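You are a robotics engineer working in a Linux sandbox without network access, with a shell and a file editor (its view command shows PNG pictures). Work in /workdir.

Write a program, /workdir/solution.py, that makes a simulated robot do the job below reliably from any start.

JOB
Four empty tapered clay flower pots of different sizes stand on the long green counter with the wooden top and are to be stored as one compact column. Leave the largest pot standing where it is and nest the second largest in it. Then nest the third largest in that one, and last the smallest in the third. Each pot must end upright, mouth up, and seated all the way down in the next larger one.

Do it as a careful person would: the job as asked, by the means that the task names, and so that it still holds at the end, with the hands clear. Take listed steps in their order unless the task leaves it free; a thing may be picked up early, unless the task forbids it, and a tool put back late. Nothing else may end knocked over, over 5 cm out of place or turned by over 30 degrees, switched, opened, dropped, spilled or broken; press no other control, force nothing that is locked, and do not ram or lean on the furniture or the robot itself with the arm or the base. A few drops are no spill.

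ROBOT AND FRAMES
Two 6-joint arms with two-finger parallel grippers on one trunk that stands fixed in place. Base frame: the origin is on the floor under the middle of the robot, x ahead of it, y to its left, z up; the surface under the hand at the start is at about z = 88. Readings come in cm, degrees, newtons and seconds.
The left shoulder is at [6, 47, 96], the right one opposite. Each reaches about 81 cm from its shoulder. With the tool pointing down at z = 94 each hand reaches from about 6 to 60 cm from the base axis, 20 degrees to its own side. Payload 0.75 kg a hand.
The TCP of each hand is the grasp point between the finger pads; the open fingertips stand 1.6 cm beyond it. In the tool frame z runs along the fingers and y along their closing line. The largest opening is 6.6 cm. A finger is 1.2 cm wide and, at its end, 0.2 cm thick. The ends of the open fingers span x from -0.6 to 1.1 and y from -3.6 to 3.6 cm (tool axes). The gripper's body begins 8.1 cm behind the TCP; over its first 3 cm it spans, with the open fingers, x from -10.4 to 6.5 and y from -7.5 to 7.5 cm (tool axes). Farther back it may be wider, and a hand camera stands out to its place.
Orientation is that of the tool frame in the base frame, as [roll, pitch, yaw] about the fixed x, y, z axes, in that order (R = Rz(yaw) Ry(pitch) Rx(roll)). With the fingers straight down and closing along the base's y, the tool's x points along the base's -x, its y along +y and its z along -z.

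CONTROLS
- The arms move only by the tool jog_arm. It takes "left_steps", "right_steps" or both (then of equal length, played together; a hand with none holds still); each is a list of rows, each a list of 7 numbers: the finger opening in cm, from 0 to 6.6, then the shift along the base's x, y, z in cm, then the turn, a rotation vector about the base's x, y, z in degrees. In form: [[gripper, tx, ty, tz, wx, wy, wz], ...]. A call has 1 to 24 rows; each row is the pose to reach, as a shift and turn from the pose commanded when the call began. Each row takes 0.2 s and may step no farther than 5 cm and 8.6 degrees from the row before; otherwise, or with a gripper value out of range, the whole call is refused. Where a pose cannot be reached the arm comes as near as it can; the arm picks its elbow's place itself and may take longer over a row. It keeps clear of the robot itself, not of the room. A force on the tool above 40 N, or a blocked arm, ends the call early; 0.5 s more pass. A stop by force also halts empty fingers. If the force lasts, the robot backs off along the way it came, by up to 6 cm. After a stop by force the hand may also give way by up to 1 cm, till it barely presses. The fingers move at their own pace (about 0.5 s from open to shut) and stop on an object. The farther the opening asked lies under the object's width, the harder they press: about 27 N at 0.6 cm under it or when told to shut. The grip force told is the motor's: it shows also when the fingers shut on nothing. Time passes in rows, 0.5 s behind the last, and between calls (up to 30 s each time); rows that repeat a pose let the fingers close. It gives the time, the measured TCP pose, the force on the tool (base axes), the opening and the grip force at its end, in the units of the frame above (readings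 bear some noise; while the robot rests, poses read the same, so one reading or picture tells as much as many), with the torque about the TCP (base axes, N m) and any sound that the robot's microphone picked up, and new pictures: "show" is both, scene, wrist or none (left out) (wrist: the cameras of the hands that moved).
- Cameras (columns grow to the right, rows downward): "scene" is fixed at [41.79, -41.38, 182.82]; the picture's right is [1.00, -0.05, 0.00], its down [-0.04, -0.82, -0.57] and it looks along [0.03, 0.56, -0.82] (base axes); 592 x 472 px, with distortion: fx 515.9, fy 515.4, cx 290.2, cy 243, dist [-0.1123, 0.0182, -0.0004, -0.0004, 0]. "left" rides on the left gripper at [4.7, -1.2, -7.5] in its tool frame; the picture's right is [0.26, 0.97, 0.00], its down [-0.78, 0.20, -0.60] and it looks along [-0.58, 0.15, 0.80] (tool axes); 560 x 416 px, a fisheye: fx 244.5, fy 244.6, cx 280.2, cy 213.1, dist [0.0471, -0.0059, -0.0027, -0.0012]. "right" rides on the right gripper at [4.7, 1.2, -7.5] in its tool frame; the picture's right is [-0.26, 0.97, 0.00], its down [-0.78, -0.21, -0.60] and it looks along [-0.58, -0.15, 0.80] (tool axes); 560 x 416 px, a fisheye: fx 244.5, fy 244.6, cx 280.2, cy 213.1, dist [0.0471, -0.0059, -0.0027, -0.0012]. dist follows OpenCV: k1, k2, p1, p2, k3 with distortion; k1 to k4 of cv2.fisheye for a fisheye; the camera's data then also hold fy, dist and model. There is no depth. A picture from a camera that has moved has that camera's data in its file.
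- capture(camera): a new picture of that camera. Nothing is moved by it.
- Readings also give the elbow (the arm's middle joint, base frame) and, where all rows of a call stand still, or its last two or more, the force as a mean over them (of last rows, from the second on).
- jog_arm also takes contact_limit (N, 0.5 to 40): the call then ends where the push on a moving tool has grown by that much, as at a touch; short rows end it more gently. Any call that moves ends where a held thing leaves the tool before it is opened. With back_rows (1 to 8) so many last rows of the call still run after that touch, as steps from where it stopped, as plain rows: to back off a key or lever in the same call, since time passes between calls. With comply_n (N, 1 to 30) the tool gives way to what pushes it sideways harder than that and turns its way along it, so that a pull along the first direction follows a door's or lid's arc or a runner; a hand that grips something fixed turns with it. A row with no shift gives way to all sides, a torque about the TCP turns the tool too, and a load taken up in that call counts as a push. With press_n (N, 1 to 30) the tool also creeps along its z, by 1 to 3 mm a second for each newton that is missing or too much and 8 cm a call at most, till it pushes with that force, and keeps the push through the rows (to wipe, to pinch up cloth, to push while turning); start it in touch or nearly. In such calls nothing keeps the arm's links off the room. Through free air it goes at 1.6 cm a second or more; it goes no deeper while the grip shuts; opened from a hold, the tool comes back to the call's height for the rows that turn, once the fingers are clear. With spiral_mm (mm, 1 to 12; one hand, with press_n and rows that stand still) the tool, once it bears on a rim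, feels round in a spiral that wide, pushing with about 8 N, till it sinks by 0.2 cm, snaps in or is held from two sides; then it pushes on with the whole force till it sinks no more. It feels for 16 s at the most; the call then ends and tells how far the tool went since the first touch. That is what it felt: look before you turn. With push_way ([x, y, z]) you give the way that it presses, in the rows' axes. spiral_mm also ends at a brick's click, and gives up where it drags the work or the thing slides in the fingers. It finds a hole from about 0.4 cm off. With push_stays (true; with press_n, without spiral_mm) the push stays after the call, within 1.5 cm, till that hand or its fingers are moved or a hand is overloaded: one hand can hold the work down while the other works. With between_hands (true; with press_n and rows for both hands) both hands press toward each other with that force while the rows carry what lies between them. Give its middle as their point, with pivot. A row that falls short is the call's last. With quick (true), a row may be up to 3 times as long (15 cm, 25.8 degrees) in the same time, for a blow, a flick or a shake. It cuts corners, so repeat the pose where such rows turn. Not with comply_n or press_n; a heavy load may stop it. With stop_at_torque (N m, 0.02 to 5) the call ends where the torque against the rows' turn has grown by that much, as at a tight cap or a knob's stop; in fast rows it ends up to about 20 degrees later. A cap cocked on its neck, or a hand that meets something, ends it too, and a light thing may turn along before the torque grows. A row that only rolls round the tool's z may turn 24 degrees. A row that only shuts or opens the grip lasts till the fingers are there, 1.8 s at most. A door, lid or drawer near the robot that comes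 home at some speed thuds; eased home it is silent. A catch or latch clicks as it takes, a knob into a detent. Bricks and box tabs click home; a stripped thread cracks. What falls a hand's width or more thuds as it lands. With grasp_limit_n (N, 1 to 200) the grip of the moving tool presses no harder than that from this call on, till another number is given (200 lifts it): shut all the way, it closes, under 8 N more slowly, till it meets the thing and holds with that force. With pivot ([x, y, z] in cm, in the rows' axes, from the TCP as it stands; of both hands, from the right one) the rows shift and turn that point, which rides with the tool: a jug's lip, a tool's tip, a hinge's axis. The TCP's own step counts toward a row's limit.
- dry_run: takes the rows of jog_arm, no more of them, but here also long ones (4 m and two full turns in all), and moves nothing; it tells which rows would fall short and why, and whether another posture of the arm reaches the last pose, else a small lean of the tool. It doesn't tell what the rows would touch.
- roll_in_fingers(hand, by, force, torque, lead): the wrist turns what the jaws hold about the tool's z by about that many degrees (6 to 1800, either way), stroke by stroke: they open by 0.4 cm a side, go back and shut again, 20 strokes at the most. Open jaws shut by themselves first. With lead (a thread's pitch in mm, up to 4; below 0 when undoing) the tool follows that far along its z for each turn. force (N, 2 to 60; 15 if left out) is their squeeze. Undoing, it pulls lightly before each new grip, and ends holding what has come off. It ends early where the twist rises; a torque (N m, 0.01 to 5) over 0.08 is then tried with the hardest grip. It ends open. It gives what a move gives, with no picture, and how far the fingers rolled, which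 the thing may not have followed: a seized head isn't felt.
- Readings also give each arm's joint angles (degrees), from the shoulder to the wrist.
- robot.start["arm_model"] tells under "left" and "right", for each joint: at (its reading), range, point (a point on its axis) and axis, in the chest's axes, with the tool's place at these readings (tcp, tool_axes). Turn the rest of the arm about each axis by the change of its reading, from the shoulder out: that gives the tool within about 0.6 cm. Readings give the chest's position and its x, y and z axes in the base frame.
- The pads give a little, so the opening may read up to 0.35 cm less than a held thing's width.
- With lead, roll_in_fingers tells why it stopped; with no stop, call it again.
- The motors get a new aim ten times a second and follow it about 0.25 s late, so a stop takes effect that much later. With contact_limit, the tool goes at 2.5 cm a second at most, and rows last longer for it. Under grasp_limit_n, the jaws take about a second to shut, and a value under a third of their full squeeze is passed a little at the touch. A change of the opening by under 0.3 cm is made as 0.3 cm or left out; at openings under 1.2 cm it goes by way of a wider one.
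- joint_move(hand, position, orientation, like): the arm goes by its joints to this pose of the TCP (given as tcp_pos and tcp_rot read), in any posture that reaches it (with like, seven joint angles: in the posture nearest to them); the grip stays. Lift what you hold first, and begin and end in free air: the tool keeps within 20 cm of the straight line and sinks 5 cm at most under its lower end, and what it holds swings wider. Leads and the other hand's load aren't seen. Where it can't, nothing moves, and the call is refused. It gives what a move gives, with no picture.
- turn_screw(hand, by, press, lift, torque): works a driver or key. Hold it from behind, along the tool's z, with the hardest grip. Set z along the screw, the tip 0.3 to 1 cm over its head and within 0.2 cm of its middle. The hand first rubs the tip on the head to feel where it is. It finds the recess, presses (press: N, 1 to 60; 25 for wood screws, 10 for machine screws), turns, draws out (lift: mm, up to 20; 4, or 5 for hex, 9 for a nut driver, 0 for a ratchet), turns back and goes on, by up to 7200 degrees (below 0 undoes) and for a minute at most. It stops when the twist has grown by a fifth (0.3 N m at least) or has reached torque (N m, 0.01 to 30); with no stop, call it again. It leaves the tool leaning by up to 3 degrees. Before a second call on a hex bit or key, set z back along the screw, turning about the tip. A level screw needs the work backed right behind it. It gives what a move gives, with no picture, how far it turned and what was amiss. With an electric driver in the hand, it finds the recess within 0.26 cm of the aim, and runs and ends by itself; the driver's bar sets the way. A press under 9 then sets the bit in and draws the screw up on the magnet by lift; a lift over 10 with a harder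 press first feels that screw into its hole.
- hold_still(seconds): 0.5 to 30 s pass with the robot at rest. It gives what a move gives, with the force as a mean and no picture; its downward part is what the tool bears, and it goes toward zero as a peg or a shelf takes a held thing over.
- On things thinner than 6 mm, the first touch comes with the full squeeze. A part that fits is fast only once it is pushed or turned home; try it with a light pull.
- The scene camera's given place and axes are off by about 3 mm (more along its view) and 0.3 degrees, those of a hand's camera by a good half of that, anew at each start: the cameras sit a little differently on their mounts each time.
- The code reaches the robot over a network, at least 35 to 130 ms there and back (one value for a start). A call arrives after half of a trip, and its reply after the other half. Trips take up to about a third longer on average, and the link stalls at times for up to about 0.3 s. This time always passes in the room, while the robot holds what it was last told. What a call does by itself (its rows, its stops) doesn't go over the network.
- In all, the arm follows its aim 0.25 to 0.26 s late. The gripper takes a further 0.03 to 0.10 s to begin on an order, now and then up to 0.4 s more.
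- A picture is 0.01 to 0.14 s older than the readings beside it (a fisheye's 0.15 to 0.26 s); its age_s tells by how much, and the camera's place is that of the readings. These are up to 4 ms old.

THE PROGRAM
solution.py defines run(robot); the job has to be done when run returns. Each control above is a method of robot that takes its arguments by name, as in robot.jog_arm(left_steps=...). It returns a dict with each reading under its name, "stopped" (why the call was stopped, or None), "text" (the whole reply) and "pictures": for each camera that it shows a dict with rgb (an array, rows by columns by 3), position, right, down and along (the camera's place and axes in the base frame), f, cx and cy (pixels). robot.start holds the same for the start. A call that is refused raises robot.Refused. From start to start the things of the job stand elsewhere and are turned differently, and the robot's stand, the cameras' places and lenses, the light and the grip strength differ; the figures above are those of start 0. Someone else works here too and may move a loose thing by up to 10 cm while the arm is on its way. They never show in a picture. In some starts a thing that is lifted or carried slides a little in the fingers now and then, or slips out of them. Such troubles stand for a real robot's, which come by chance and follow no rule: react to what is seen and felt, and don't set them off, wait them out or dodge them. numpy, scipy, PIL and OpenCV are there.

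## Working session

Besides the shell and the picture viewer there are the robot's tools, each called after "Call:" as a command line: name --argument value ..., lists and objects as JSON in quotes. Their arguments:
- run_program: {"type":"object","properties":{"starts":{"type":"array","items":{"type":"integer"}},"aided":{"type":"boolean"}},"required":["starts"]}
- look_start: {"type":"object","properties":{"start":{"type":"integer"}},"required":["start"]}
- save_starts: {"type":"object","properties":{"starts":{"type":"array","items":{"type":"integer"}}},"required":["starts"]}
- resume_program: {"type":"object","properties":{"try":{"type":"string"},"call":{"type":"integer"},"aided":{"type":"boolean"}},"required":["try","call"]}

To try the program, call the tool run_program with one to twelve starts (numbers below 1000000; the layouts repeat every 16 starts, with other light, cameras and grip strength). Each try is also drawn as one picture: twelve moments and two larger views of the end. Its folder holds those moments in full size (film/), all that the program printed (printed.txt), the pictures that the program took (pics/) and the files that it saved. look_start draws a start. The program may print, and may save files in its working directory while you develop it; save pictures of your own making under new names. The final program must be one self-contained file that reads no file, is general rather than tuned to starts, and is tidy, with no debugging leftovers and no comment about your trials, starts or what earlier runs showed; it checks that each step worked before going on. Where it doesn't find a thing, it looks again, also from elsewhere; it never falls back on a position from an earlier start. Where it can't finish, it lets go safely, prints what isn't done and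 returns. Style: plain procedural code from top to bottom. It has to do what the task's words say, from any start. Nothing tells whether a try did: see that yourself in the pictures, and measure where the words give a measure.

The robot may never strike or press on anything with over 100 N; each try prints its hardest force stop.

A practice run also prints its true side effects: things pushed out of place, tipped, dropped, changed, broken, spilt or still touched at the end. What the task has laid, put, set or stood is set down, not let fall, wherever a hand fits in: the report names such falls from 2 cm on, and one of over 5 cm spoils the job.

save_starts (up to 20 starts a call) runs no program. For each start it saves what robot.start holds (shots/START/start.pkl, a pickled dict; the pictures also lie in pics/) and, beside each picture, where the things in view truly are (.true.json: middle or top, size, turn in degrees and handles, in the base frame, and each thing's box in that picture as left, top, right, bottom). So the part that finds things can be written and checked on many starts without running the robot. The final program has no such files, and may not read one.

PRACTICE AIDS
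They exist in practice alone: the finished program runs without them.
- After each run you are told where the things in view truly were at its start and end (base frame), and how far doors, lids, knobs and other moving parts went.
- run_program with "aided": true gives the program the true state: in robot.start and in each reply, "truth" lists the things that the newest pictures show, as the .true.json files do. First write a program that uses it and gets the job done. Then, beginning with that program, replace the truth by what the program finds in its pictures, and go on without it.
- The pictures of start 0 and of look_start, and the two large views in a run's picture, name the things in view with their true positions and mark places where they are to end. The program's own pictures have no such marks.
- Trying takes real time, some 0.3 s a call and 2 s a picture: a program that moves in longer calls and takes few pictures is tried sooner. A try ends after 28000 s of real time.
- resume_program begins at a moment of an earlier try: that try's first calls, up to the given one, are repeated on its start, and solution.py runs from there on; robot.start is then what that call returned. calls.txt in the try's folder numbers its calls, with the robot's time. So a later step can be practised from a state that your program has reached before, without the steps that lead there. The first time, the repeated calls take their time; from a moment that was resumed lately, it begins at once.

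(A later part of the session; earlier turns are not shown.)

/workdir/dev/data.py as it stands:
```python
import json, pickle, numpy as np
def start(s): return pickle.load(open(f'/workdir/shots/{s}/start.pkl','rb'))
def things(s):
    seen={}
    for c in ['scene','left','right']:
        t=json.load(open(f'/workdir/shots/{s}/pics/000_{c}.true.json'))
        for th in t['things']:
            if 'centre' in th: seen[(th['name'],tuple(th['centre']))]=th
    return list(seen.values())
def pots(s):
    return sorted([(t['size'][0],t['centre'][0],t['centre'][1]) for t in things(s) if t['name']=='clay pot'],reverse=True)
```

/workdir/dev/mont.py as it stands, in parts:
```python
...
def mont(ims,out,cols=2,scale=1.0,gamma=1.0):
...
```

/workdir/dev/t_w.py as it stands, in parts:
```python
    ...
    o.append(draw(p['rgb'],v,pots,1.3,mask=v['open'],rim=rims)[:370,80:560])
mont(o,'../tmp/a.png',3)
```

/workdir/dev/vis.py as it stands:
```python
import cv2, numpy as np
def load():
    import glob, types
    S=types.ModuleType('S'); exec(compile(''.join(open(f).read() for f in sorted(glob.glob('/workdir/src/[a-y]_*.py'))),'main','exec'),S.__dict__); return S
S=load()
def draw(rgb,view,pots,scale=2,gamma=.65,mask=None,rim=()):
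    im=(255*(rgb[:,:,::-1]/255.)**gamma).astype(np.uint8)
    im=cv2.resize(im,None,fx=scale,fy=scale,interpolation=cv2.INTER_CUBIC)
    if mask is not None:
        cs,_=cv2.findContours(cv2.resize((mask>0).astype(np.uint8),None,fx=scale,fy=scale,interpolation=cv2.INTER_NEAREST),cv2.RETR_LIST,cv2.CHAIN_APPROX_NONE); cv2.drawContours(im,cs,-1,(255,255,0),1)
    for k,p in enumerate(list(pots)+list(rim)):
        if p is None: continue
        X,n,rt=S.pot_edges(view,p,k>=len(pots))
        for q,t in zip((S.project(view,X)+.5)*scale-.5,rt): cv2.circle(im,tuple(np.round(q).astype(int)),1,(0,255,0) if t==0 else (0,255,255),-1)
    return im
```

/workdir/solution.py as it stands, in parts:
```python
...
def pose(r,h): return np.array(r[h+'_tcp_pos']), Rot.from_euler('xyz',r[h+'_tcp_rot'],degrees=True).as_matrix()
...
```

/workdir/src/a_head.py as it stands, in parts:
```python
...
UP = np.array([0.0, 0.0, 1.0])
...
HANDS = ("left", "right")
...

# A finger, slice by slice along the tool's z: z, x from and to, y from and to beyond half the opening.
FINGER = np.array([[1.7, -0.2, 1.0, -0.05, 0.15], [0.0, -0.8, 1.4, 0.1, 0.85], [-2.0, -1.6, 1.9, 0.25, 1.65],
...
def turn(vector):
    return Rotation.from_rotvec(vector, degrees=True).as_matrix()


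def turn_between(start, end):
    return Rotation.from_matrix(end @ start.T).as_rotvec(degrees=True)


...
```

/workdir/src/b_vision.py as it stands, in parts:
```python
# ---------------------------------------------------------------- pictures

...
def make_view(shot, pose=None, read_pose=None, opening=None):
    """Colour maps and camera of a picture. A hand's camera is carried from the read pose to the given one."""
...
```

```bash
cd /workdir/dev; cat > t_m.py <<'E'
from data import *; from mont import mont; import cv2,sys
o=[]
for s in map(int,sys.argv[2:]):
    im=start(s)['pictures'][sys.argv[1]]['rgb'][:,:,::-1].copy()
    cv2.putText(im,str(s),(5,30),0,1,(0,255,0),2); o.append(im)
mont(o,'../tmp/a.png',4,0.7,0.7)
E
python t_m.py scene 0 16 2 18 3 19 10 26 15 31 4 20 6 22 7 23
python -c "
from data import *
for s in range(32):
    print(s,[(round(x),round(y)) for D,x,y in pots(s) if D==7],[(t['name'],t['centre']) for t in things(s) if 'crank' in t['name']])
"
```

```text
0 [(68, -15)] [('coffee mill crank', [70.5, -18.8, 109.5])]
1 [(56, -27)] [('coffee mill crank', [65.5, -33.8, 109.5])]
2 [(66, -35)] []
3 [(59, -26)] [('coffee mill crank', [65.6, -23.8, 109.5])]
4 [(66, -17)] []
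5 [(57, -12)] []
6 [(64, -35)] [('coffee mill crank', [70.5, -28.8, 109.5])]
7 [(64, -34)] [('coffee mill crank', [70.5, -33.8, 109.5])]
8 [(50, -29)] [('coffee mill crank', [65.6, -33.8, 109.5])]
9 [(60, -18)] [('coffee mill crank', [65.5, -13.8, 109.5])]
10 [(73, -15)] []
11 [(56, -20)] [('coffee mill crank', [70.6, -18.8, 109.5])]
12 [(50, -17)] [('coffee mill crank', [65.5, -23.8, 109.5])]
13 [(56, -30)] [('coffee mill crank', [65.5, -43.8, 109.5])]
14 [(54, -22)] [('coffee mill crank', [65.6, -23.8, 109.5])]
15 [(68, -18)] []
16 [(68, -15)] []
17 [(56, -27)] [('coffee mill crank', [65.5, -33.8, 109.5])]
18 [(66, -35)] [('coffee mill crank', [70.5, -33.8, 109.5])]
19 [(59, -26)] [('coffee mill crank', [65.5, -23.8, 109.5])]
20 [(66, -17)] [('coffee mill crank', [70.5, -28.8, 109.5])]
21 [(57, -12)] []
22 [(64, -35)] [('coffee mill crank', [70.5, -28.8, 109.5])]
23 [(64, -34)] [('coffee mill crank', [70.5, -33.8, 109.5])]
24 [(50, -29)] [('coffee mill crank', [65.5, -33.8, 109.5])]
25 [(60, -18)] [('coffee mill crank', [65.5, -13.8, 109.5])]
26 [(73, -15)] []
27 [(56, -20)] []
28 [(50, -17)] [('coffee mill crank', [65.5, -23.8, 109.5])]
29 [(56, -30)] [('coffee mill crank', [65.5, -43.8, 109.5])]
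30 [(54, -22)] [('coffee mill crank', [65.5, -23.8, 109.5])]
31 [(68, -18)] [('coffee mill crank', [65.5, -33.8, 109.5])]
```

View /workdir/tmp/a.png

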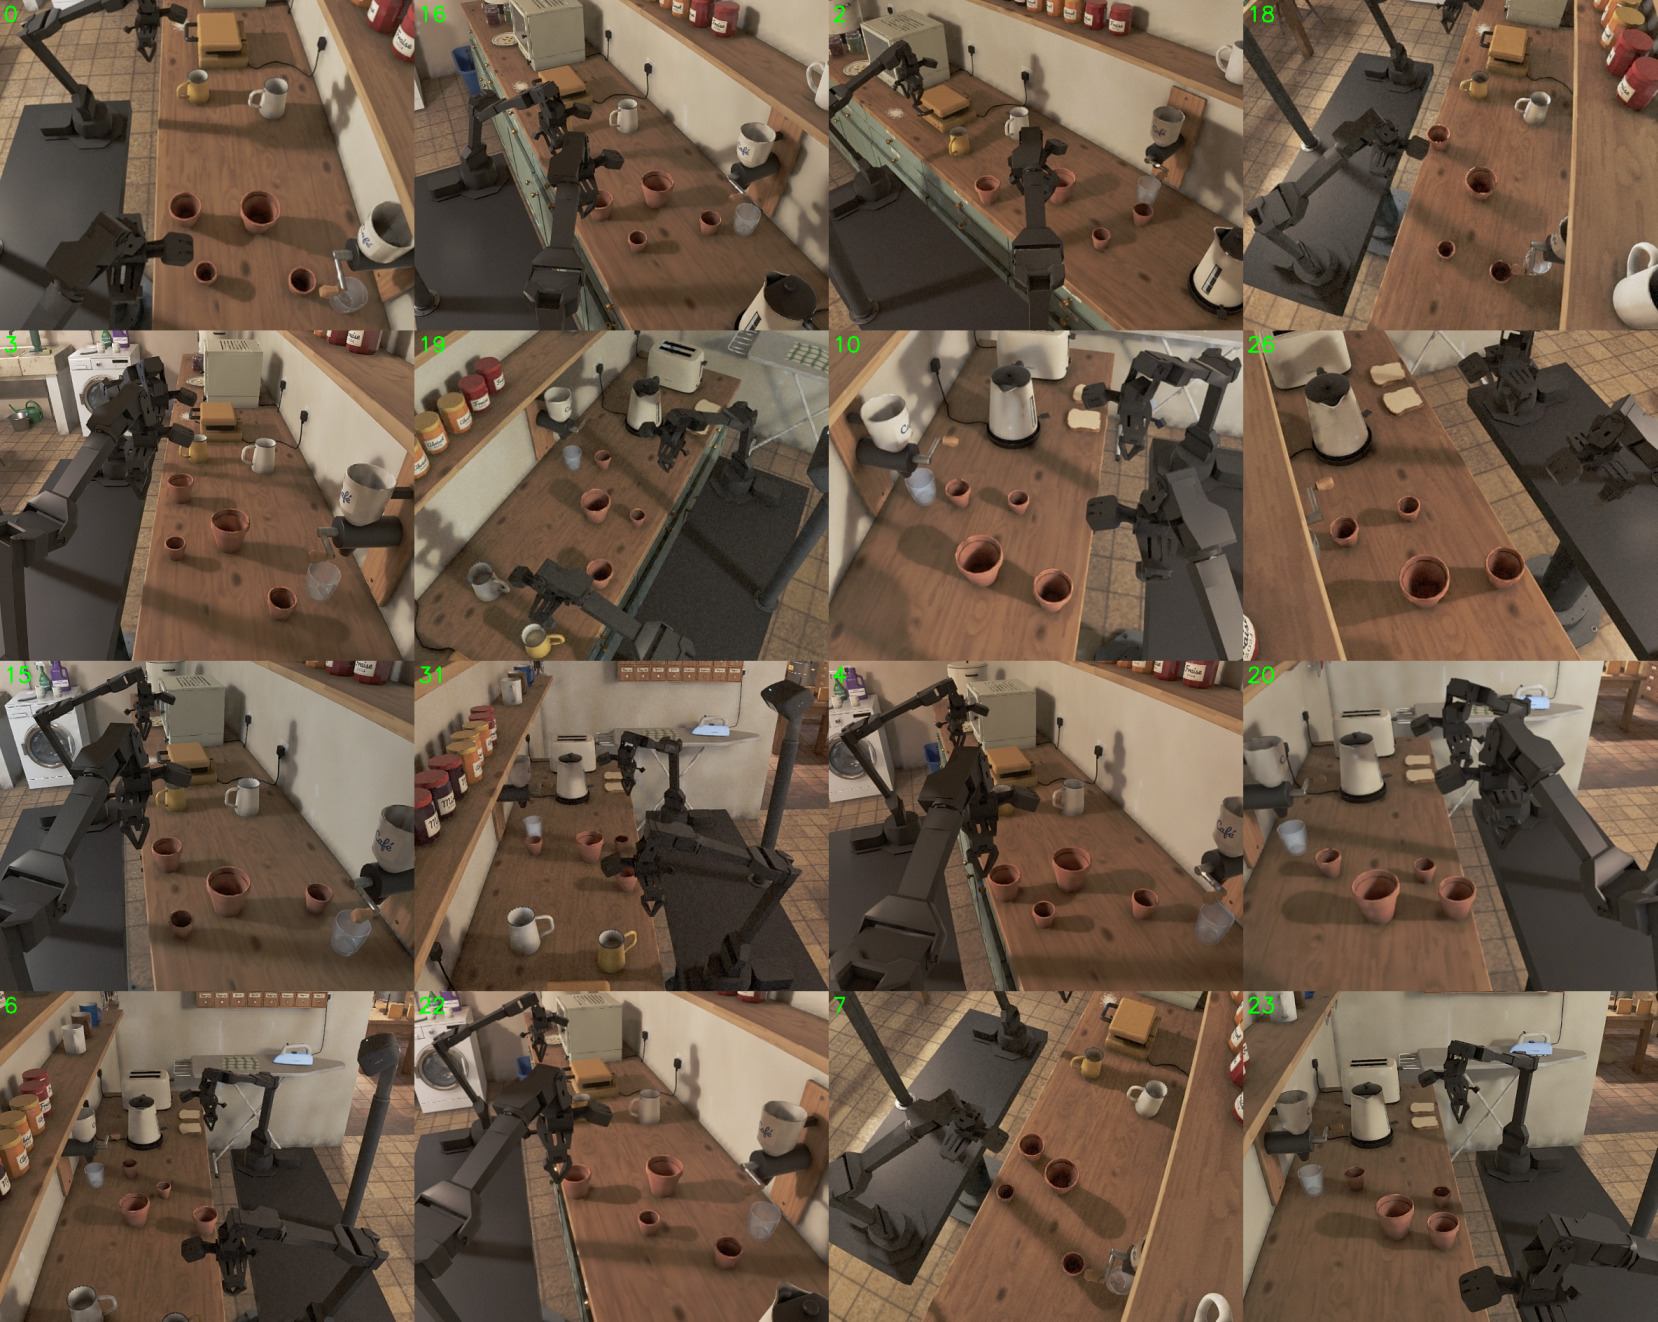

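```bash
cd /workdir; cat > src/c_arm.py <<'E'


# ---------------------------------------------------------------- the arms

def joints_of(hand, position, rotation):
    """Waist, shoulder, elbow, roll, pitch and spin for one pose or many, and the wrist's distance from the shoulder."""
    wrist = position - HAND_LENGTH * rotation[..., 2] - SHOULDER[hand]
    stretch = np.linalg.norm(wrist, axis=-1)
    elbow = np.arccos(np.clip((stretch ** 2 - UPPER_ARM ** 2 - FOREARM ** 2) / (2 * UPPER_ARM * FOREARM), -1, 1))
    waist = np.arctan2(wrist[..., 1], wrist[..., 0])
    shoulder = np.arccos(wrist[..., 2] / stretch) - np.arctan2(FOREARM * np.sin(elbow), UPPER_ARM + FOREARM * np.cos(elbow))
    forearm = Rotation.from_euler("ZY", np.stack([waist, shoulder + elbow], -1))
    wrist_joints = (forearm.inv() * Rotation.from_matrix(rotation)).as_euler("ZYZ")
    return np.degrees(np.concatenate([np.stack([waist, shoulder, elbow], -1), wrist_joints], -1)), stretch


def pose_of(hand, joints):
    upper_arm = Rotation.from_euler("ZY", joints[:2], degrees=True)
    forearm = upper_arm * Rotation.from_euler("Y", joints[2], degrees=True)
    tool = (forearm * Rotation.from_euler("ZYZ", joints[3:], degrees=True)).as_matrix()
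    return SHOULDER[hand] + upper_arm.apply(UPPER_ARM * UP) + forearm.apply(FOREARM * UP) + HAND_LENGTH * tool[:, 2], tool


def read_pose(state, hand):
    reading = state["reading"]
    return (np.array(reading[hand + "_tcp_pos"], float),
            Rotation.from_euler("xyz", reading[hand + "_tcp_rot"], degrees=True).as_matrix())


def hand_pose(state, hand):
    """The read pose, corrected by the lean that the hand's camera has shown."""
    position, rotation = read_pose(state, hand)
    return position, rotation @ state["lean"][hand]


def shifted(pose, shift):
    return pose[0] + shift, pose[1]


def subdivide(poses, longest, widest):
    fine = [poses[0]]
    for start, end in zip(poses, poses[1:]):
        shift, spin = end[0] - start[0], turn_between(start[1], end[1])
        count = int(max(1, np.ceil(np.linalg.norm(shift) / longest), np.ceil(np.linalg.norm(spin) / widest)))
        fine += [(start[0] + share * shift, turn(share * spin) @ start[1]) for share in np.arange(1, count + 1) / count]
    return fine


def drive(state, hand, path, step=2.5):
    """Take a hand through some poses; tells whether nothing stopped it.

    Each joint's aim leads by the play that its friction gives it, and falls back once the hand is there.
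    """
    poses = [read_pose(state, hand)] + [(position, rotation @ state["lean"][hand].T) for position, rotation in path]
    poses = subdivide(poses, step, 5.0)
    joints = [joints_of(hand, *pose)[0] for pose in poses]
    aims, lead = [poses[0]], np.zeros(6)
    for before, after in zip(joints, joints[1:]):
        lead = np.clip(lead + 8 * (after - before), -PLAY, PLAY)
        aims.append(pose_of(hand, after + lead))
    aims = subdivide(aims + [aims[-1]] * 3 + [poses[-1]], 4.8, 8.3)
    for first in range(0, len(aims) - 1, 24):
        origin = aims[first]
        rows = [[state["opening"][hand], *(position - origin[0]).tolist(), *turn_between(origin[1], rotation).tolist()]
                for position, rotation in aims[first + 1:first + 25]]
        state["reading"] = state["robot"].jog_arm(**{hand + "_steps": rows})
        if state["reading"]["stopped"] or "out of reach" in state["reading"]["text"]:
            return False
    return True


def reach(state, hand, path, within=0.3, step=2.5):
    """Drive along a path and correct what the readings show of the rest; tells whether the hand is there."""
    for _ in range(3):
        if not drive(state, hand, path, step):
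            return False
        path, (position, rotation) = path[-1:], hand_pose(state, hand)
        miss = np.linalg.norm(position - path[0][0])
        if miss < within and np.linalg.norm(turn_between(rotation, path[0][1])) < 2:
            break
    return miss < within + 0.7


def set_fingers(state, hand, opening):
    state["opening"][hand] = opening
    state["reading"] = state["robot"].jog_arm(**{hand + "_steps": [[opening, 0, 0, 0, 0, 0, 0]] * 3})


def hand_view(state, hand):
    shot = state["robot"].capture(camera=hand)["pictures"][hand]
    return make_view(shot, hand_pose(state, hand), read_pose(state, hand), state["reading"][hand + "_opening"])


def scene_view(state):
    return make_view(state["robot"].capture(camera="scene")["pictures"]["scene"])


def tilted(heading, tilt, axis=UP):
    """The tool's rotation that points down the axis, tilted toward the heading, with the fingers closing across both."""
    along = heading * np.sin(np.radians(tilt)) - axis * np.cos(np.radians(tilt))
    closing = np.cross(axis, heading)
    return np.stack([np.cross(closing, along), closing, along], -1)
E
python - <<'E'
import re
p='/workdir/src/a_head.py'; s=open(p).read()
s=s.replace('''# A finger, slice''','''# The arms: shoulders, links, and the play that friction gives each joint to either side.
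SHOULDER = {"left": np.array([6.0, 47.0, 96.0]), "right": np.array([6.0, -47.0, 96.0])}
UPPER_ARM, FOREARM, HAND_LENGTH = 30.58, 30.0, 19.97
PLAY = np.array([0.18, 1.15, 0.7, 0.15, 0.3, 0.2])

# A finger, slice''')
open(p,'w').write(s)
E
cat > build.py <<'E'
import glob,sys
src=''.join(open(f).read() for f in sorted(glob.glob('/workdir/src/[a-y]_*.py')))
for extra in sys.argv[1:]: src+='\n\n'+open(extra).read()
compile(src,'solution.py','exec')
open('/workdir/solution.py','w').write(src); print(len(src.splitlines()),'lines')
E
cat > dev/x_mill.py <<'E'
import pickle
def run(robot):
    state={"robot":robot,"reading":robot.start,"lean":{h:np.eye(3) for h in HANDS},"opening":{h:6.6 for h in HANDS}}
    log=[]; T=[]
    X=np.array([1.,0,0])
    if abs(read_pose(state,'left')[0][1])<30: drive(state,'left',[(np.array([30,47,116.]),tilted(X,10))],4)
    h='right'
    def go(p,R,tag):
        ok=drive(state,h,[(np.array(p,float),R)]); mp,mR=read_pose(state,h)
        T.append((tag,np.array(p,float),R,dict(state['reading']))); return ok
    for p,th,op in (((46,-25,116),65,6.6),((44,-25,106),75,6.6)):
        go(p,tilted(X,th),'look')
        c=robot.capture(camera=h); log.append((c['pictures'][h],state['reading'],c.get('truth')))
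    az=np.radians(50); u=np.array([np.cos(az),np.sin(az),0]); v=np.cross(UP,u)
    for wd,th in ((45,25),(58,40)):
        t=np.radians(th); R=tilted(u,th)
        hz=8+20*np.cos(t); d=np.sqrt(wd**2-hz**2)+20*np.sin(t)
        p=SHOULDER[h]+u*d+UP*8
        for tag,dd in (('back',-5*u+3*UP),('out',0*u),('stay',0*u),('down.3',-.3*UP),('down3',-3*UP),('up.3',-2.7*UP),('up3',0*UP),('left.3',.3*v),('right.3',0*v),('in.3',-.3*u),('out.3',0*u),('in2',-2*u)):
            go(p+dd,R,f'{wd} {tag}')
    pickle.dump((log,T),open('log.pkl','wb'))
E
python build.py dev/x_mill.py; python - <<'E'
import sys; sys.path.insert(0,'/workdir/dev')
from vis import *; from geo import pose; from data import *
d=start(0); P=pose(d,'right'); q,st=S.joints_of('right',*P); print(q,st,d['right_joint angles']); print(S.pose_of('right',q)[0]-P[0])
E
```

```text
447 lines
[ 4.94803050e+01  1.72278045e+01  5.06016454e+01 -1.04968849e-01
  1.12745517e+02  4.94388967e+01] 54.769510029937145 [49.4, 6.0, 0.0, 61.8, 0.0, 112.8, 49.4]
[ 0.00000000e+00 -3.55271368e-15  0.00000000e+00]
```

Call:
run_program --starts '[0,2,3,4,5,6,7,9,10,13,15,26]' --aided true

```text
start 0: the program ran to its end; ended at 50 s after 28 calls; force stops 0; side effects: none; picture: runs/007_start0/film.png
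truly, at the start (base frame, cm): clay pot middle [38.8, 6.1, 92.0], turned 137.0 degrees; clay pot top [58.9, 3.8, 88.5], turned 113.0 degrees; clay pot middle [67.5, -15.3, 91.1], turned -100.0 degrees; clay pot top [38.8, 6.1, 88.5], turned 137.0 degrees; clay pot middle [43.6, -11.6, 90.7], turned -49.0 degrees; clay pot top [67.5, -15.3, 88.5], turned -100.0 degrees; batter jug middle [41.9, 54.8, 93.0], turned 30.0 degrees; coffee mill crank middle [70.5, -18.8, 109.5], turned to 0.0 degrees (shut 0.0, open 360.0); clay pot middle [58.9, 3.8, 92.9], turned 113.0 degrees
truly, at the end (base frame, cm): clay pot middle [38.8, 6.1, 92.0], turned 137.0 degrees; clay pot top [58.9, 3.8, 88.5], turned 113.0 degrees; clay pot middle [67.5, -15.3, 91.1], turned -100.0 degrees; clay pot top [38.8, 6.1, 88.5], turned 137.0 degrees; clay pot middle [43.6, -11.6, 90.7], turned -49.0 degrees; clay pot top [67.5, -15.3, 88.5], turned -100.0 degrees; clay pot middle [58.9, 3.8, 92.9], turned 113.0 degrees; batter jug middle [41.9, 54.8, 93.0], turned 30.0 degrees; coffee mill crank middle [70.5, -18.8, 109.5], turned to 0.0 degrees (shut 0.0, open 360.0); Bougies drawer middle [54.2, -20.0, 75.6], slid to 0.0 (shut 0.0, open 40.9); grounds glass middle [78.2, -19.9, 92.3], turned -90.0 degrees
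truly, parts that move: coffee mill crank turns from 0 (shut) to 360 (open) degrees: 0 at the start, 0 to 0 on the way, 0 at the end; Bougies drawer slides from 0 (shut) to 409 (open) mm: 0 at the start, 0 to 0 on the way, 0 at the end; kettle lid turns from 0 (shut) to 82 (open) degrees: -0 at the start, -0 to -0 on the way, -0 at the end; kettle switch turns from 0 (shut) to 14 (open) degrees: 0 at the start, 0 to 0 on the way, 0 at the end; Moules drawer slides from 0 (shut) to 409 (open) mm: 0 at the start, 0 to 0 on the way, 0 at the end; Bouchons drawer slides from 0 (shut) to 409 (open) mm: 0 at the start, 0 to 0 on the way, 0 at the end

start 2: the program ran to its end; ended at 50 s after 28 calls; force stops 0; side effects: none; picture: runs/007_start2/film.png
truly, at the start (base frame, cm): clay pot middle [34.2, 8.9, 92.0], turned 96.0 degrees; clay pot middle [65.6, -35.4, 91.1], turned -61.0 degrees; clay pot top [34.2, 8.9, 88.5], turned 96.0 degrees; clay pot middle [47.5, -32.4, 90.7], turned 107.0 degrees; clay pot top [65.6, -35.4, 88.5], turned -61.0 degrees; batter jug middle [41.9, 39.8, 93.0], turned 30.0 degrees; waffle iron lid middle [52.8, 67.0, 98.0], turned to -0.0 degrees (shut 0.0, open 105.0); clay pot middle [53.8, -7.7, 92.9], turned 18.0 degrees; waffle iron middle [54.5, 67.0, 92.7], turned -90.0 degrees
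truly, at the end (base frame, cm): clay pot middle [34.2, 8.9, 92.0], turned 96.0 degrees; clay pot top [53.8, -7.7, 88.5], turned 18.0 degrees; clay pot middle [65.6, -35.4, 91.1], turned -61.0 degrees; clay pot top [34.2, 8.9, 88.5], turned 96.0 degrees; clay pot middle [47.5, -32.4, 90.7], turned 107.0 degrees; clay pot top [65.6, -35.4, 88.5], turned -61.0 degrees; clay pot middle [53.8, -7.7, 92.9], turned 18.0 degrees; batter jug middle [41.9, 39.8, 93.0], turned 30.0 degrees; waffle iron lid middle [52.8, 67.0, 98.0], turned to -0.0 degrees (shut 0.0, open 105.0); Bouchons drawer middle [54.2, 25.0, 75.6], slid to 0.0 (shut 0.0, open 40.9); cream jug middle [67.6, 32.6, 94.0], turned 10.0 degrees; waffle iron middle [54.5, 67.0, 92.7], turned -90.0 degrees; coffee mill crank middle [70.6, -33.8, 109.5], turned to 0.0 degrees (shut 0.0, open 360.0)
truly, parts that move: waffle iron lid turns from 0 (shut) to 105 (open) degrees: -0 at the start, -0 to -0 on the way, -0 at the end; coffee mill crank turns from 0 (shut) to 360 (open) degrees: 0 at the start, 0 to 0 on the way, 0 at the end; Bougies drawer slides from 0 (shut) to 409 (open) mm: 0 at the start, 0 to 0 on the way, 0 at the end; Bouchons drawer slides from 0 (shut) to 409 (open) mm: 0 at the start, 0 to 0 on the way, 0 at the end; Serviettes drawer slides from 0 (shut) to 409 (open) mm: 0 at the start, 0 to 0 on the way, 0 at the end

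start 3: the program ran to its end; ended at 53 s after 29 calls; force stops 0; side effects: none; picture: runs/007_start3/film.png
truly, at the start (base frame, cm): clay pot middle [33.1, 22.0, 92.0], turned 67.0 degrees; clay pot middle [58.7, -25.7, 91.1], turned -40.0 degrees; clay pot top [33.1, 22.0, 88.5], turned 67.0 degrees; clay pot middle [32.8, -5.9, 90.7], turned -20.0 degrees; clay pot top [58.7, -25.7, 88.5], turned -40.0 degrees; clay pot middle [48.1, -1.5, 92.9], turned -179.0 degrees; coffee mill crank middle [65.6, -23.8, 109.5], turned to 0.0 degrees (shut 0.0, open 360.0)
truly, at the end (base frame, cm): clay pot middle [33.1, 22.0, 92.0], turned 67.0 degrees; clay pot top [48.1, -1.5, 88.5], turned -179.0 degrees; clay pot middle [58.7, -25.7, 91.1], turned -40.0 degrees; clay pot top [33.1, 22.0, 88.5], turned 67.0 degrees; clay pot middle [32.8, -5.9, 90.7], turned -20.0 degrees; clay pot middle [48.1, -1.5, 92.9], turned -179.0 degrees; batter jug middle [36.9, 49.8, 93.0], turned 30.0 degrees; coffee mill crank middle [65.6, -23.8, 109.5], turned to 0.0 degrees (shut 0.0, open 360.0); grounds glass middle [69.8, -20.0, 92.3], turned -90.0 degrees; Bougies drawer middle [49.2, -25.0, 75.6], slid to 0.0 (shut 0.0, open 40.9); waffle iron lid middle [47.8, 77.0, 98.0], turned to -0.0 degrees (shut 0.0, open 105.0); cream jug middle [62.6, 42.6, 94.0], turned 10.0 degrees; Bouchons drawer middle [49.2, 35.0, 75.6], slid to 0.0 (shut 0.0, open 40.9); waffle iron middle [49.5, 77.0, 92.7], turned -90.0 degrees; waffle iron switch middle [38.3, 83.0, 91.2], turned to 0.0 degrees (shut 0.0, open 48.0)
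truly, parts that move: coffee mill crank turns from 0 (shut) to 360 (open) degrees: 0 at the start, 0 to 0 on the way, 0 at the end; waffle iron lid turns from 0 (shut) to 105 (open) degrees: -0 at the start, -0 to -0 on the way, -0 at the end; waffle iron switch turns from 0 (shut) to 48 (open) degrees: 0 at the start, 0 to 0 on the way, 0 at the end; kettle lid turns from 0 (shut) to 82 (open) degrees: -0 at the start, -0 to -0 on the way, -0 at the end; Bougies drawer slides from 0 (shut) to 409 (open) mm: 0 at the start, 0 to 0 on the way, 0 at the end; Moules drawer slides from 0 (shut) to 409 (open) mm: 0 at the start, 0 to 0 on the way, 0 at the end; Bouchons drawer slides from 0 (shut) to 409 (open) mm: 0 at the start, 0 to 0 on the way, 0 at the end

start 4: the program ran to its end; ended at 50 s after 28 calls; force stops 0; side effects: none; picture: runs/007_start4/film.png
truly, at the start (base frame, cm): clay pot middle [33.7, 1.9, 92.0], turned -3.0 degrees; clay pot middle [66.2, -16.6, 91.1], turned -90.0 degrees; clay pot top [33.7, 1.9, 88.5], turned -3.0 degrees; clay pot middle [40.4, -10.9, 90.7], turned 79.0 degrees; clay pot top [66.2, -16.6, 88.5], turned -90.0 degrees; batter jug middle [41.9, 44.8, 93.0], turned 30.0 degrees; clay pot middle [52.5, 0.2, 92.9], turned 113.0 degrees; waffle iron lid middle [52.8, 72.0, 98.0], turned to -0.0 degrees (shut 0.0, open 105.0); waffle iron middle [54.5, 72.0, 92.7], turned -90.0 degrees
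truly, at the end (base frame, cm): clay pot middle [33.7, 1.9, 92.0], turned -3.0 degrees; clay pot middle [66.2, -16.6, 91.1], turned -90.0 degrees; clay pot top [33.7, 1.9, 88.5], turned -3.0 degrees; clay pot middle [40.4, -10.9, 90.7], turned 79.0 degrees; clay pot top [66.2, -16.6, 88.5], turned -90.0 degrees; clay pot middle [52.5, 0.2, 92.9], turned 113.0 degrees; batter jug middle [41.9, 44.8, 93.0], turned 30.0 degrees; waffle iron lid middle [52.8, 72.0, 98.0], turned to -0.0 degrees (shut 0.0, open 105.0); coffee mill crank middle [70.5, -28.8, 109.5], turned to 0.0 degrees (shut 0.0, open 360.0); Bouchons drawer middle [54.2, 30.0, 75.6], slid to 0.0 (shut 0.0, open 40.9); cream jug middle [67.6, 37.6, 94.0], turned 10.0 degrees; waffle iron middle [54.5, 72.0, 92.7], turned -90.0 degrees
truly, parts that move: waffle iron lid turns from 0 (shut) to 105 (open) degrees: -0 at the start, -0 to -0 on the way, -0 at the end; coffee mill crank turns from 0 (shut) to 360 (open) degrees: 0 at the start, 0 to 0 on the way, 0 at the end; Bougies drawer slides from 0 (shut) to 409 (open) mm: 0 at the start, 0 to 0 on the way, 0 at the end; kettle lid turns from 0 (shut) to 82 (open) degrees: -0 at the start, -0 to -0 on the way, -0 at the end; Moules drawer slides from 0 (shut) to 409 (open) mm: 0 at the start, 0 to 0 on the way, 0 at the end; Bouchons drawer slides from 0 (shut) to 409 (open) mm: 0 at the start, 0 to 0 on the way, 0 at the end

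start 5: the program ran to its end; ended at 53 s after 29 calls; force stops 0; side effects: none; picture: runs/007_start5/film.png
truly, at the start (base frame, cm): clay pot middle [36.6, 15.0, 92.0], turned 40.0 degrees; clay pot middle [57.0, -12.5, 91.1], turned 159.0 degrees; clay pot top [36.6, 15.0, 88.5], turned 40.0 degrees; clay pot middle [38.8, -5.9, 90.7], turned 25.0 degrees; clay pot top [57.0, -12.5, 88.5], turned 159.0 degrees; clay pot middle [54.9, 0.4, 92.9], turned -89.0 degrees
truly, at the end (base frame, cm): clay pot middle [36.6, 15.0, 92.0], turned 40.0 degrees; clay pot middle [57.0, -12.5, 91.1], turned 159.0 degrees; clay pot top [36.6, 15.0, 88.5], turned 40.0 degrees; clay pot middle [38.8, -5.9, 90.7], turned 25.0 degrees; clay pot top [57.0, -12.5, 88.5], turned 159.0 degrees; clay pot middle [54.9, 0.4, 92.9], turned -89.0 degrees; batter jug middle [41.9, 54.8, 93.0], turned 30.0 degrees; coffee mill crank middle [70.6, -18.8, 109.5], turned to 0.0 degrees (shut 0.0, open 360.0); Bougies drawer middle [54.2, -20.0, 75.6], slid to 0.0 (shut 0.0, open 40.9); grounds glass middle [78.2, -18.8, 92.3], turned -90.0 degrees
truly, parts that move: coffee mill crank turns from 0 (shut) to 360 (open) degrees: 0 at the start, 0 to 0 on the way, 0 at the end; kettle lid turns from 0 (shut) to 82 (open) degrees: -0 at the start, -0 to -0 on the way, -0 at the end; Bougies drawer slides from 0 (shut) to 409 (open) mm: 0 at the start, 0 to 0 on the way, 0 at the end; kettle switch turns from 0 (shut) to 14 (open) degrees: 0 at the start, 0 to 0 on the way, 0 at the end; Moules drawer slides from 0 (shut) to 409 (open) mm: 0 at the start, 0 to 0 on the way, 0 at the end; Bouchons drawer slides from 0 (shut) to 409 (open) mm: 0 at the start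, 0 to 0 on the way, 0 at the end

start 6: the program ran to its end; ended at 50 s after 28 calls; force stops 0; side effects: none; picture: runs/007_start6/film.png
truly, at the start (base frame, cm): clay pot middle [33.6, 0.7, 92.0], turned 96.0 degrees; clay pot middle [64.3, -35.3, 91.1], turned -152.0 degrees; clay pot top [33.6, 0.7, 88.5], turned 96.0 degrees; clay pot middle [49.3, -19.8, 90.7], turned 27.0 degrees; clay pot top [64.3, -35.3, 88.5], turned -152.0 degrees; batter jug middle [41.9, 44.8, 93.0], turned 30.0 degrees; waffle iron lid middle [52.8, 72.0, 98.0], turned to -0.0 degrees (shut 0.0, open 105.0); coffee mill crank middle [70.5, -28.8, 109.5], turned to 0.0 degrees (shut 0.0, open 360.0); waffle iron middle [54.5, 72.0, 92.7], turned -90.0 degrees; clay pot middle [59.2, -5.1, 92.9], turned 173.0 degrees
truly, at the end (base frame, cm): clay pot middle [33.6, 0.7, 92.0], turned 96.0 degrees; clay pot top [59.2, -5.1, 88.5], turned 173.0 degrees; clay pot middle [64.3, -35.3, 91.1], turned -152.0 degrees; clay pot top [33.6, 0.7, 88.5], turned 96.0 degrees; clay pot middle [49.3, -19.8, 90.7], turned 27.0 degrees; clay pot top [64.3, -35.3, 88.5], turned -152.0 degrees; clay pot middle [59.2, -5.1, 92.9], turned 173.0 degrees; batter jug middle [41.9, 44.8, 93.0], turned 30.0 degrees; waffle iron lid middle [52.8, 72.0, 98.0], turned to -0.0 degrees (shut 0.0, open 105.0); coffee mill crank middle [70.5, -28.8, 109.5], turned to 0.0 degrees (shut 0.0, open 360.0); Bouchons drawer middle [54.2, 30.0, 75.6], slid to 0.0 (shut 0.0, open 40.9); cream jug middle [67.6, 37.6, 94.0], turned 10.0 degrees; waffle iron middle [54.5, 72.0, 92.7], turned -90.0 degrees
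truly, parts that move: waffle iron lid turns from 0 (shut) to 105 (open) degrees: -0 at the start, -0 to -0 on the way, -0 at the end; coffee mill crank turns from 0 (shut) to 360 (open) degrees: 0 at the start, 0 to 0 on the way, 0 at the end; Bougies drawer slides from 0 (shut) to 409 (open) mm: 0 at the start, 0 to 0 on the way, 0 at the end; kettle lid turns from 0 (shut) to 82 (open) degrees: -0 at the start, -0 to -0 on the way, -0 at the end; Moules drawer slides from 0 (shut) to 409 (open) mm: 0 at the start, 0 to 0 on the way, 0 at the end; Bouchons drawer slides from 0 (shut) to 409 (open) mm: 0 at the start, 0 to 0 on the way, 0 at the end

start 7: the program ran to its end; ended at 52 s after 28 calls; force stops 0; side effects: none; picture: runs/007_start7/film.png
truly, at the start (base frame, cm): clay pot middle [37.6, -3.9, 92.0], turned -115.0 degrees; clay pot top [50.7, -10.3, 88.5], turned 92.0 degrees; clay pot middle [63.9, -33.9, 91.1], turned -96.0 degrees; clay pot top [37.6, -3.9, 88.5], turned -115.0 degrees; clay pot middle [36.1, -21.4, 90.7], turned -45.0 degrees; clay pot top [63.9, -33.9, 88.5], turned -96.0 degrees; batter jug middle [41.9, 39.8, 93.0], turned 30.0 degrees; clay pot middle [50.7, -10.3, 92.9], turned 92.0 degrees; waffle iron lid middle [52.8, 67.0, 98.0], turned to -0.0 degrees (shut 0.0, open 105.0); waffle iron middle [54.5, 67.0, 92.7], turned -90.0 degrees; coffee mill crank middle [70.5, -33.8, 109.5], turned to 0.0 degrees (shut 0.0, open 360.0)
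truly, at the end (base frame, cm): clay pot middle [37.6, -3.9, 92.0], turned -115.0 degrees; clay pot top [50.7, -10.3, 88.5], turned 92.0 degrees; clay pot middle [63.9, -33.9, 91.1], turned -96.0 degrees; clay pot top [37.6, -3.9, 88.5], turned -115.0 degrees; clay pot middle [36.1, -21.4, 90.7], turned -45.0 degrees; clay pot top [63.9, -33.9, 88.5], turned -96.0 degrees; clay pot middle [50.7, -10.3, 92.9], turned 92.0 degrees; batter jug middle [41.9, 39.8, 93.0], turned 30.0 degrees; waffle iron lid middle [52.8, 67.0, 98.0], turned to -0.0 degrees (shut 0.0, open 105.0); Bouchons drawer middle [54.2, 25.0, 75.6], slid to 0.0 (shut 0.0, open 40.9); cream jug middle [67.6, 32.6, 94.0], turned 10.0 degrees; waffle iron middle [54.5, 67.0, 92.7], turned -90.0 degrees; coffee mill crank middle [70.5, -33.8, 109.5], turned to 0.0 degrees (shut 0.0, open 360.0)
truly, parts that move: waffle iron lid turns from 0 (shut) to 105 (open) degrees: -0 at the start, -0 to -0 on the way, -0 at the end; coffee mill crank turns from 0 (shut) to 360 (open) degrees: 0 at the start, 0 to 0 on the way, 0 at the end; Bougies drawer slides from 0 (shut) to 409 (open) mm: 0 at the start, 0 to 0 on the way, 0 at the end; Moules drawer slides from 0 (shut) to 409 (open) mm: 0 at the start, 0 to 0 on the way, 0 at the end; Bouchons drawer slides from 0 (shut) to 409 (open) mm: 0 at the start, 0 to 0 on the way, 0 at the end; Serviettes drawer slides from 0 (shut) to 409 (open) mm: 0 at the start, 0 to 0 on the way, 0 at the end

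start 9: the program ran to its end; ended at 54 s after 29 calls; force stops 0; side effects: none; picture: runs/007_start9/film.png
truly, at the start (base frame, cm): clay pot middle [28.4, 22.9, 92.0], turned -5.0 degrees; clay pot middle [59.9, -18.3, 91.1], turned 87.0 degrees; clay pot top [28.4, 22.9, 88.5], turned -5.0 degrees; clay pot middle [36.5, -1.6, 90.7], turned 126.0 degrees; clay pot top [59.9, -18.3, 88.5], turned 87.0 degrees; clay pot middle [54.0, 6.4, 92.9], turned -35.0 degrees; coffee mill crank middle [65.5, -13.8, 109.5], turned to 0.0 degrees (shut 0.0, open 360.0)
truly, at the end (base frame, cm): clay pot middle [28.4, 22.9, 92.0], turned -5.0 degrees; clay pot middle [59.9, -18.3, 91.1], turned 87.0 degrees; clay pot top [28.4, 22.9, 88.5], turned -5.0 degrees; clay pot middle [36.5, -1.6, 90.7], turned 126.0 degrees; clay pot top [59.9, -18.3, 88.5], turned 87.0 degrees; clay pot middle [54.0, 6.4, 92.9], turned -35.0 degrees; coffee mill crank middle [65.5, -13.8, 109.5], turned to 0.0 degrees (shut 0.0, open 360.0); batter jug middle [36.9, 59.8, 93.0], turned 30.0 degrees; Bougies drawer middle [49.2, -15.0, 75.6], slid to 0.0 (shut 0.0, open 40.9); grounds glass middle [73.2, -14.5, 92.3], turned -90.0 degrees; cream jug middle [62.6, 52.6, 94.0], turned 10.0 degrees; Moules drawer middle [49.1, -15.0, 63.7], slid to 0.0 (shut 0.0, open 40.9)
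truly, parts that move: coffee mill crank turns from 0 (shut) to 360 (open) degrees: 0 at the start, 0 to 0 on the way, 0 at the end; kettle lid turns from 0 (shut) to 82 (open) degrees: -0 at the start, -0 to -0 on the way, -0 at the end; Bougies drawer slides from 0 (shut) to 409 (open) mm: 0 at the start, 0 to 0 on the way, 0 at the end; Moules drawer slides from 0 (shut) to 409 (open) mm: 0 at the start, 0 to 0 on the way, 0 at the end; kettle switch turns from 0 (shut) to 14 (open) degrees: 0 at the start, 0 to 0 on the way, 0 at the end

start 10: the program ran to its end; ended at 52 s after 29 calls; force stops 0; side effects: none; picture: runs/007_start10/film.png
truly, at the start (base frame, cm): clay pot middle [42.0, 9.2, 92.0], turned -125.0 degrees; clay pot middle [72.7, -15.3, 91.1], turned 154.0 degrees; clay pot top [42.0, 9.2, 88.5], turned -125.0 degrees; clay pot middle [55.8, -15.9, 90.7], turned 131.0 degrees; clay pot top [72.7, -15.3, 88.5], turned 154.0 degrees; clay pot middle [60.0, 5.7, 92.9], turned -175.0 degrees
truly, at the end (base frame, cm): clay pot middle [42.0, 9.2, 92.0], turned -125.0 degrees; clay pot top [60.0, 5.7, 88.5], turned -175.0 degrees; clay pot middle [72.7, -15.3, 91.1], turned 154.0 degrees; clay pot top [42.0, 9.2, 88.5], turned -125.0 degrees; clay pot middle [55.8, -15.9, 90.7], turned 131.0 degrees; clay pot top [72.7, -15.3, 88.5], turned 154.0 degrees; clay pot middle [60.0, 5.7, 92.9], turned -175.0 degrees; batter jug middle [46.9, 59.8, 93.0], turned 30.0 degrees; coffee mill crank middle [75.5, -13.8, 109.5], turned to 0.0 degrees (shut 0.0, open 360.0); Bougies drawer middle [59.2, -15.0, 75.6], slid to 0.0 (shut 0.0, open 40.9); grounds glass middle [83.2, -14.8, 92.3], turned -90.0 degrees
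truly, parts that move: kettle lid turns from 0 (shut) to 82 (open) degrees: -0 at the start, -0 to -0 on the way, -0 at the end; coffee mill crank turns from 0 (shut) to 360 (open) degrees: 0 at the start, 0 to 0 on the way, 0 at the end; kettle switch turns from 0 (shut) to 14 (open) degrees: 0 at the start, 0 to 0 on the way, 0 at the end; Bougies drawer slides from 0 (shut) to 409 (open) mm: 0 at the start, 0 to 0 on the way, 0 at the end; Moules drawer slides from 0 (shut) to 409 (open) mm: 0 at the start, 0 to 0 on the way, 0 at the end

start 13: the program ran to its end; ended at 51 s after 28 calls; force stops 0; side effects: none; picture: runs/007_start13/film.png
truly, at the start (base frame, cm): clay pot middle [29.4, 4.8, 92.0], turned 1.0 degrees; clay pot middle [56.4, -30.0, 91.1], turned 97.0 degrees; clay pot top [29.4, 4.8, 88.5], turned 1.0 degrees; clay pot middle [39.9, -38.2, 90.7], turned -70.0 degrees; clay pot top [56.4, -30.0, 88.5], turned 97.0 degrees; waffle iron lid middle [47.8, 57.0, 98.0], turned to -0.0 degrees (shut 0.0, open 105.0); batter jug middle [36.9, 29.8, 93.0], turned 30.0 degrees; clay pot middle [48.3, -14.5, 92.9], turned 15.0 degrees; waffle iron middle [49.5, 57.0, 92.7], turned -90.0 degrees; coffee mill crank middle [65.5, -43.8, 109.5], turned to 0.0 degrees (shut 0.0, open 360.0)
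truly, at the end (base frame, cm): clay pot middle [29.4, 4.8, 92.0], turned 1.0 degrees; clay pot middle [56.4, -30.0, 91.1], turned 97.0 degrees; clay pot top [29.4, 4.8, 88.5], turned 1.0 degrees; clay pot middle [39.9, -38.2, 90.7], turned -70.0 degrees; clay pot middle [48.3, -14.5, 92.9], turned 15.0 degrees; waffle iron lid middle [47.8, 57.0, 98.0], turned to -0.0 degrees (shut 0.0, open 105.0); cream jug middle [62.6, 22.6, 94.0], turned 10.0 degrees; batter jug middle [36.9, 29.8, 93.0], turned 30.0 degrees; Bouchons drawer middle [49.2, 15.0, 75.6], slid to 0.0 (shut 0.0, open 40.9); waffle iron middle [49.5, 57.0, 92.7], turned -90.0 degrees
truly, parts that move: waffle iron lid turns from 0 (shut) to 105 (open) degrees: -0 at the start, -0 to -0 on the way, -0 at the end; coffee mill crank turns from 0 (shut) to 360 (open) degrees: 0 at the start, 0 to 0 on the way, 0 at the end; Bougies drawer slides from 0 (shut) to 409 (open) mm: 0 at the start, 0 to 0 on the way, 0 at the end; Bouchons drawer slides from 0 (shut) to 409 (open) mm: 0 at the start, 0 to 0 on the way, 0 at the end

start 15: the program ran to its end; ended at 50 s after 28 calls; force stops 0; side effects: none; picture: runs/007_start15/film.png
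truly, at the start (base frame, cm): clay pot middle [32.3, 6.8, 92.0], turned 70.0 degrees; clay pot top [45.5, -12.3, 88.5], turned -23.0 degrees; clay pot middle [68.2, -17.5, 91.1], turned -28.0 degrees; clay pot top [32.3, 6.8, 88.5], turned 70.0 degrees; clay pot middle [32.6, -18.0, 90.7], turned 6.0 degrees; clay pot top [68.2, -17.5, 88.5], turned -28.0 degrees; batter jug middle [36.9, 39.8, 93.0], turned 30.0 degrees; clay pot middle [45.5, -12.3, 92.9], turned -23.0 degrees; waffle iron lid middle [47.8, 67.0, 98.0], turned to -0.0 degrees (shut 0.0, open 105.0); waffle iron middle [49.5, 67.0, 92.7], turned -90.0 degrees; cream jug middle [62.6, 32.6, 94.0], turned 10.0 degrees
truly, at the end (base frame, cm): clay pot middle [32.3, 6.8, 92.0], turned 70.0 degrees; clay pot top [45.5, -12.3, 88.5], turned -23.0 degrees; clay pot middle [68.2, -17.5, 91.1], turned -28.0 degrees; clay pot top [32.3, 6.8, 88.5], turned 70.0 degrees; clay pot middle [32.6, -18.0, 90.7], turned 6.0 degrees; clay pot top [68.2, -17.5, 88.5], turned -28.0 degrees; clay pot middle [45.5, -12.3, 92.9], turned -23.0 degrees; batter jug middle [36.9, 39.8, 93.0], turned 30.0 degrees; waffle iron lid middle [47.8, 67.0, 98.0], turned to -0.0 degrees (shut 0.0, open 105.0); Bouchons drawer middle [49.2, 25.0, 75.6], slid to 0.0 (shut 0.0, open 40.9); cream jug middle [62.6, 32.6, 94.0], turned 10.0 degrees; waffle iron middle [49.5, 67.0, 92.7], turned -90.0 degrees; coffee mill crank middle [65.5, -33.8, 109.5], turned to 0.0 degrees (shut 0.0, open 360.0); grounds glass middle [69.8, -30.0, 92.3], turned -90.0 degrees
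truly, parts that move: waffle iron lid turns from 0 (shut) to 105 (open) degrees: -0 at the start, -0 to -0 on the way, -0 at the end; coffee mill crank turns from 0 (shut) to 360 (open) degrees: 0 at the start, 0 to 0 on the way, 0 at the end; Bougies drawer slides from 0 (shut) to 409 (open) mm: 0 at the start, 0 to 0 on the way, 0 at the end; Bouchons drawer slides from 0 (shut) to 409 (open) mm: 0 at the start, 0 to 0 on the way, 0 at the end

start 26: the program ran to its end; ended at 53 s after 29 calls; force stops 0; side effects: none; picture: runs/007_start26/film.png
truly, at the start (base frame, cm): clay pot middle [42.0, 9.2, 92.0], turned -125.0 degrees; clay pot top [60.0, 5.7, 88.5], turned -175.0 degrees; clay pot middle [72.7, -15.3, 91.1], turned 154.0 degrees; clay pot top [42.0, 9.2, 88.5], turned -125.0 degrees; clay pot middle [55.8, -15.9, 90.7], turned 131.0 degrees; clay pot top [72.7, -15.3, 88.5], turned 154.0 degrees; clay pot middle [60.0, 5.7, 92.9], turned -175.0 degrees
truly, at the end (base frame, cm): clay pot middle [42.0, 9.2, 92.0], turned -125.0 degrees; clay pot top [60.0, 5.7, 88.5], turned -175.0 degrees; clay pot middle [72.7, -15.3, 91.1], turned 154.0 degrees; clay pot top [42.0, 9.2, 88.5], turned -125.0 degrees; clay pot middle [55.8, -15.9, 90.7], turned 131.0 degrees; clay pot top [72.7, -15.3, 88.5], turned 154.0 degrees; clay pot middle [60.0, 5.7, 92.9], turned -175.0 degrees; batter jug middle [46.9, 59.8, 93.0], turned 30.0 degrees; coffee mill crank middle [75.5, -13.8, 109.5], turned to 0.0 degrees (shut 0.0, open 360.0); Bougies drawer middle [59.2, -15.0, 75.6], slid to 0.0 (shut 0.0, open 40.9); grounds glass middle [83.2, -14.8, 92.3], turned -90.0 degrees
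truly, parts that move: kettle lid turns from 0 (shut) to 82 (open) degrees: -0 at the start, -0 to -0 on the way, -0 at the end; coffee mill crank turns from 0 (shut) to 360 (open) degrees: 0 at the start, 0 to 0 on the way, 0 at the end; kettle switch turns from 0 (shut) to 14 (open) degrees: 0 at the start, 0 to 0 on the way, 0 at the end; Bougies drawer slides from 0 (shut) to 409 (open) mm: 0 at the start, 0 to 0 on the way, 0 at the end; Moules drawer slides from 0 (shut) to 409 (open) mm: 0 at the start, 0 to 0 on the way, 0 at the end
```

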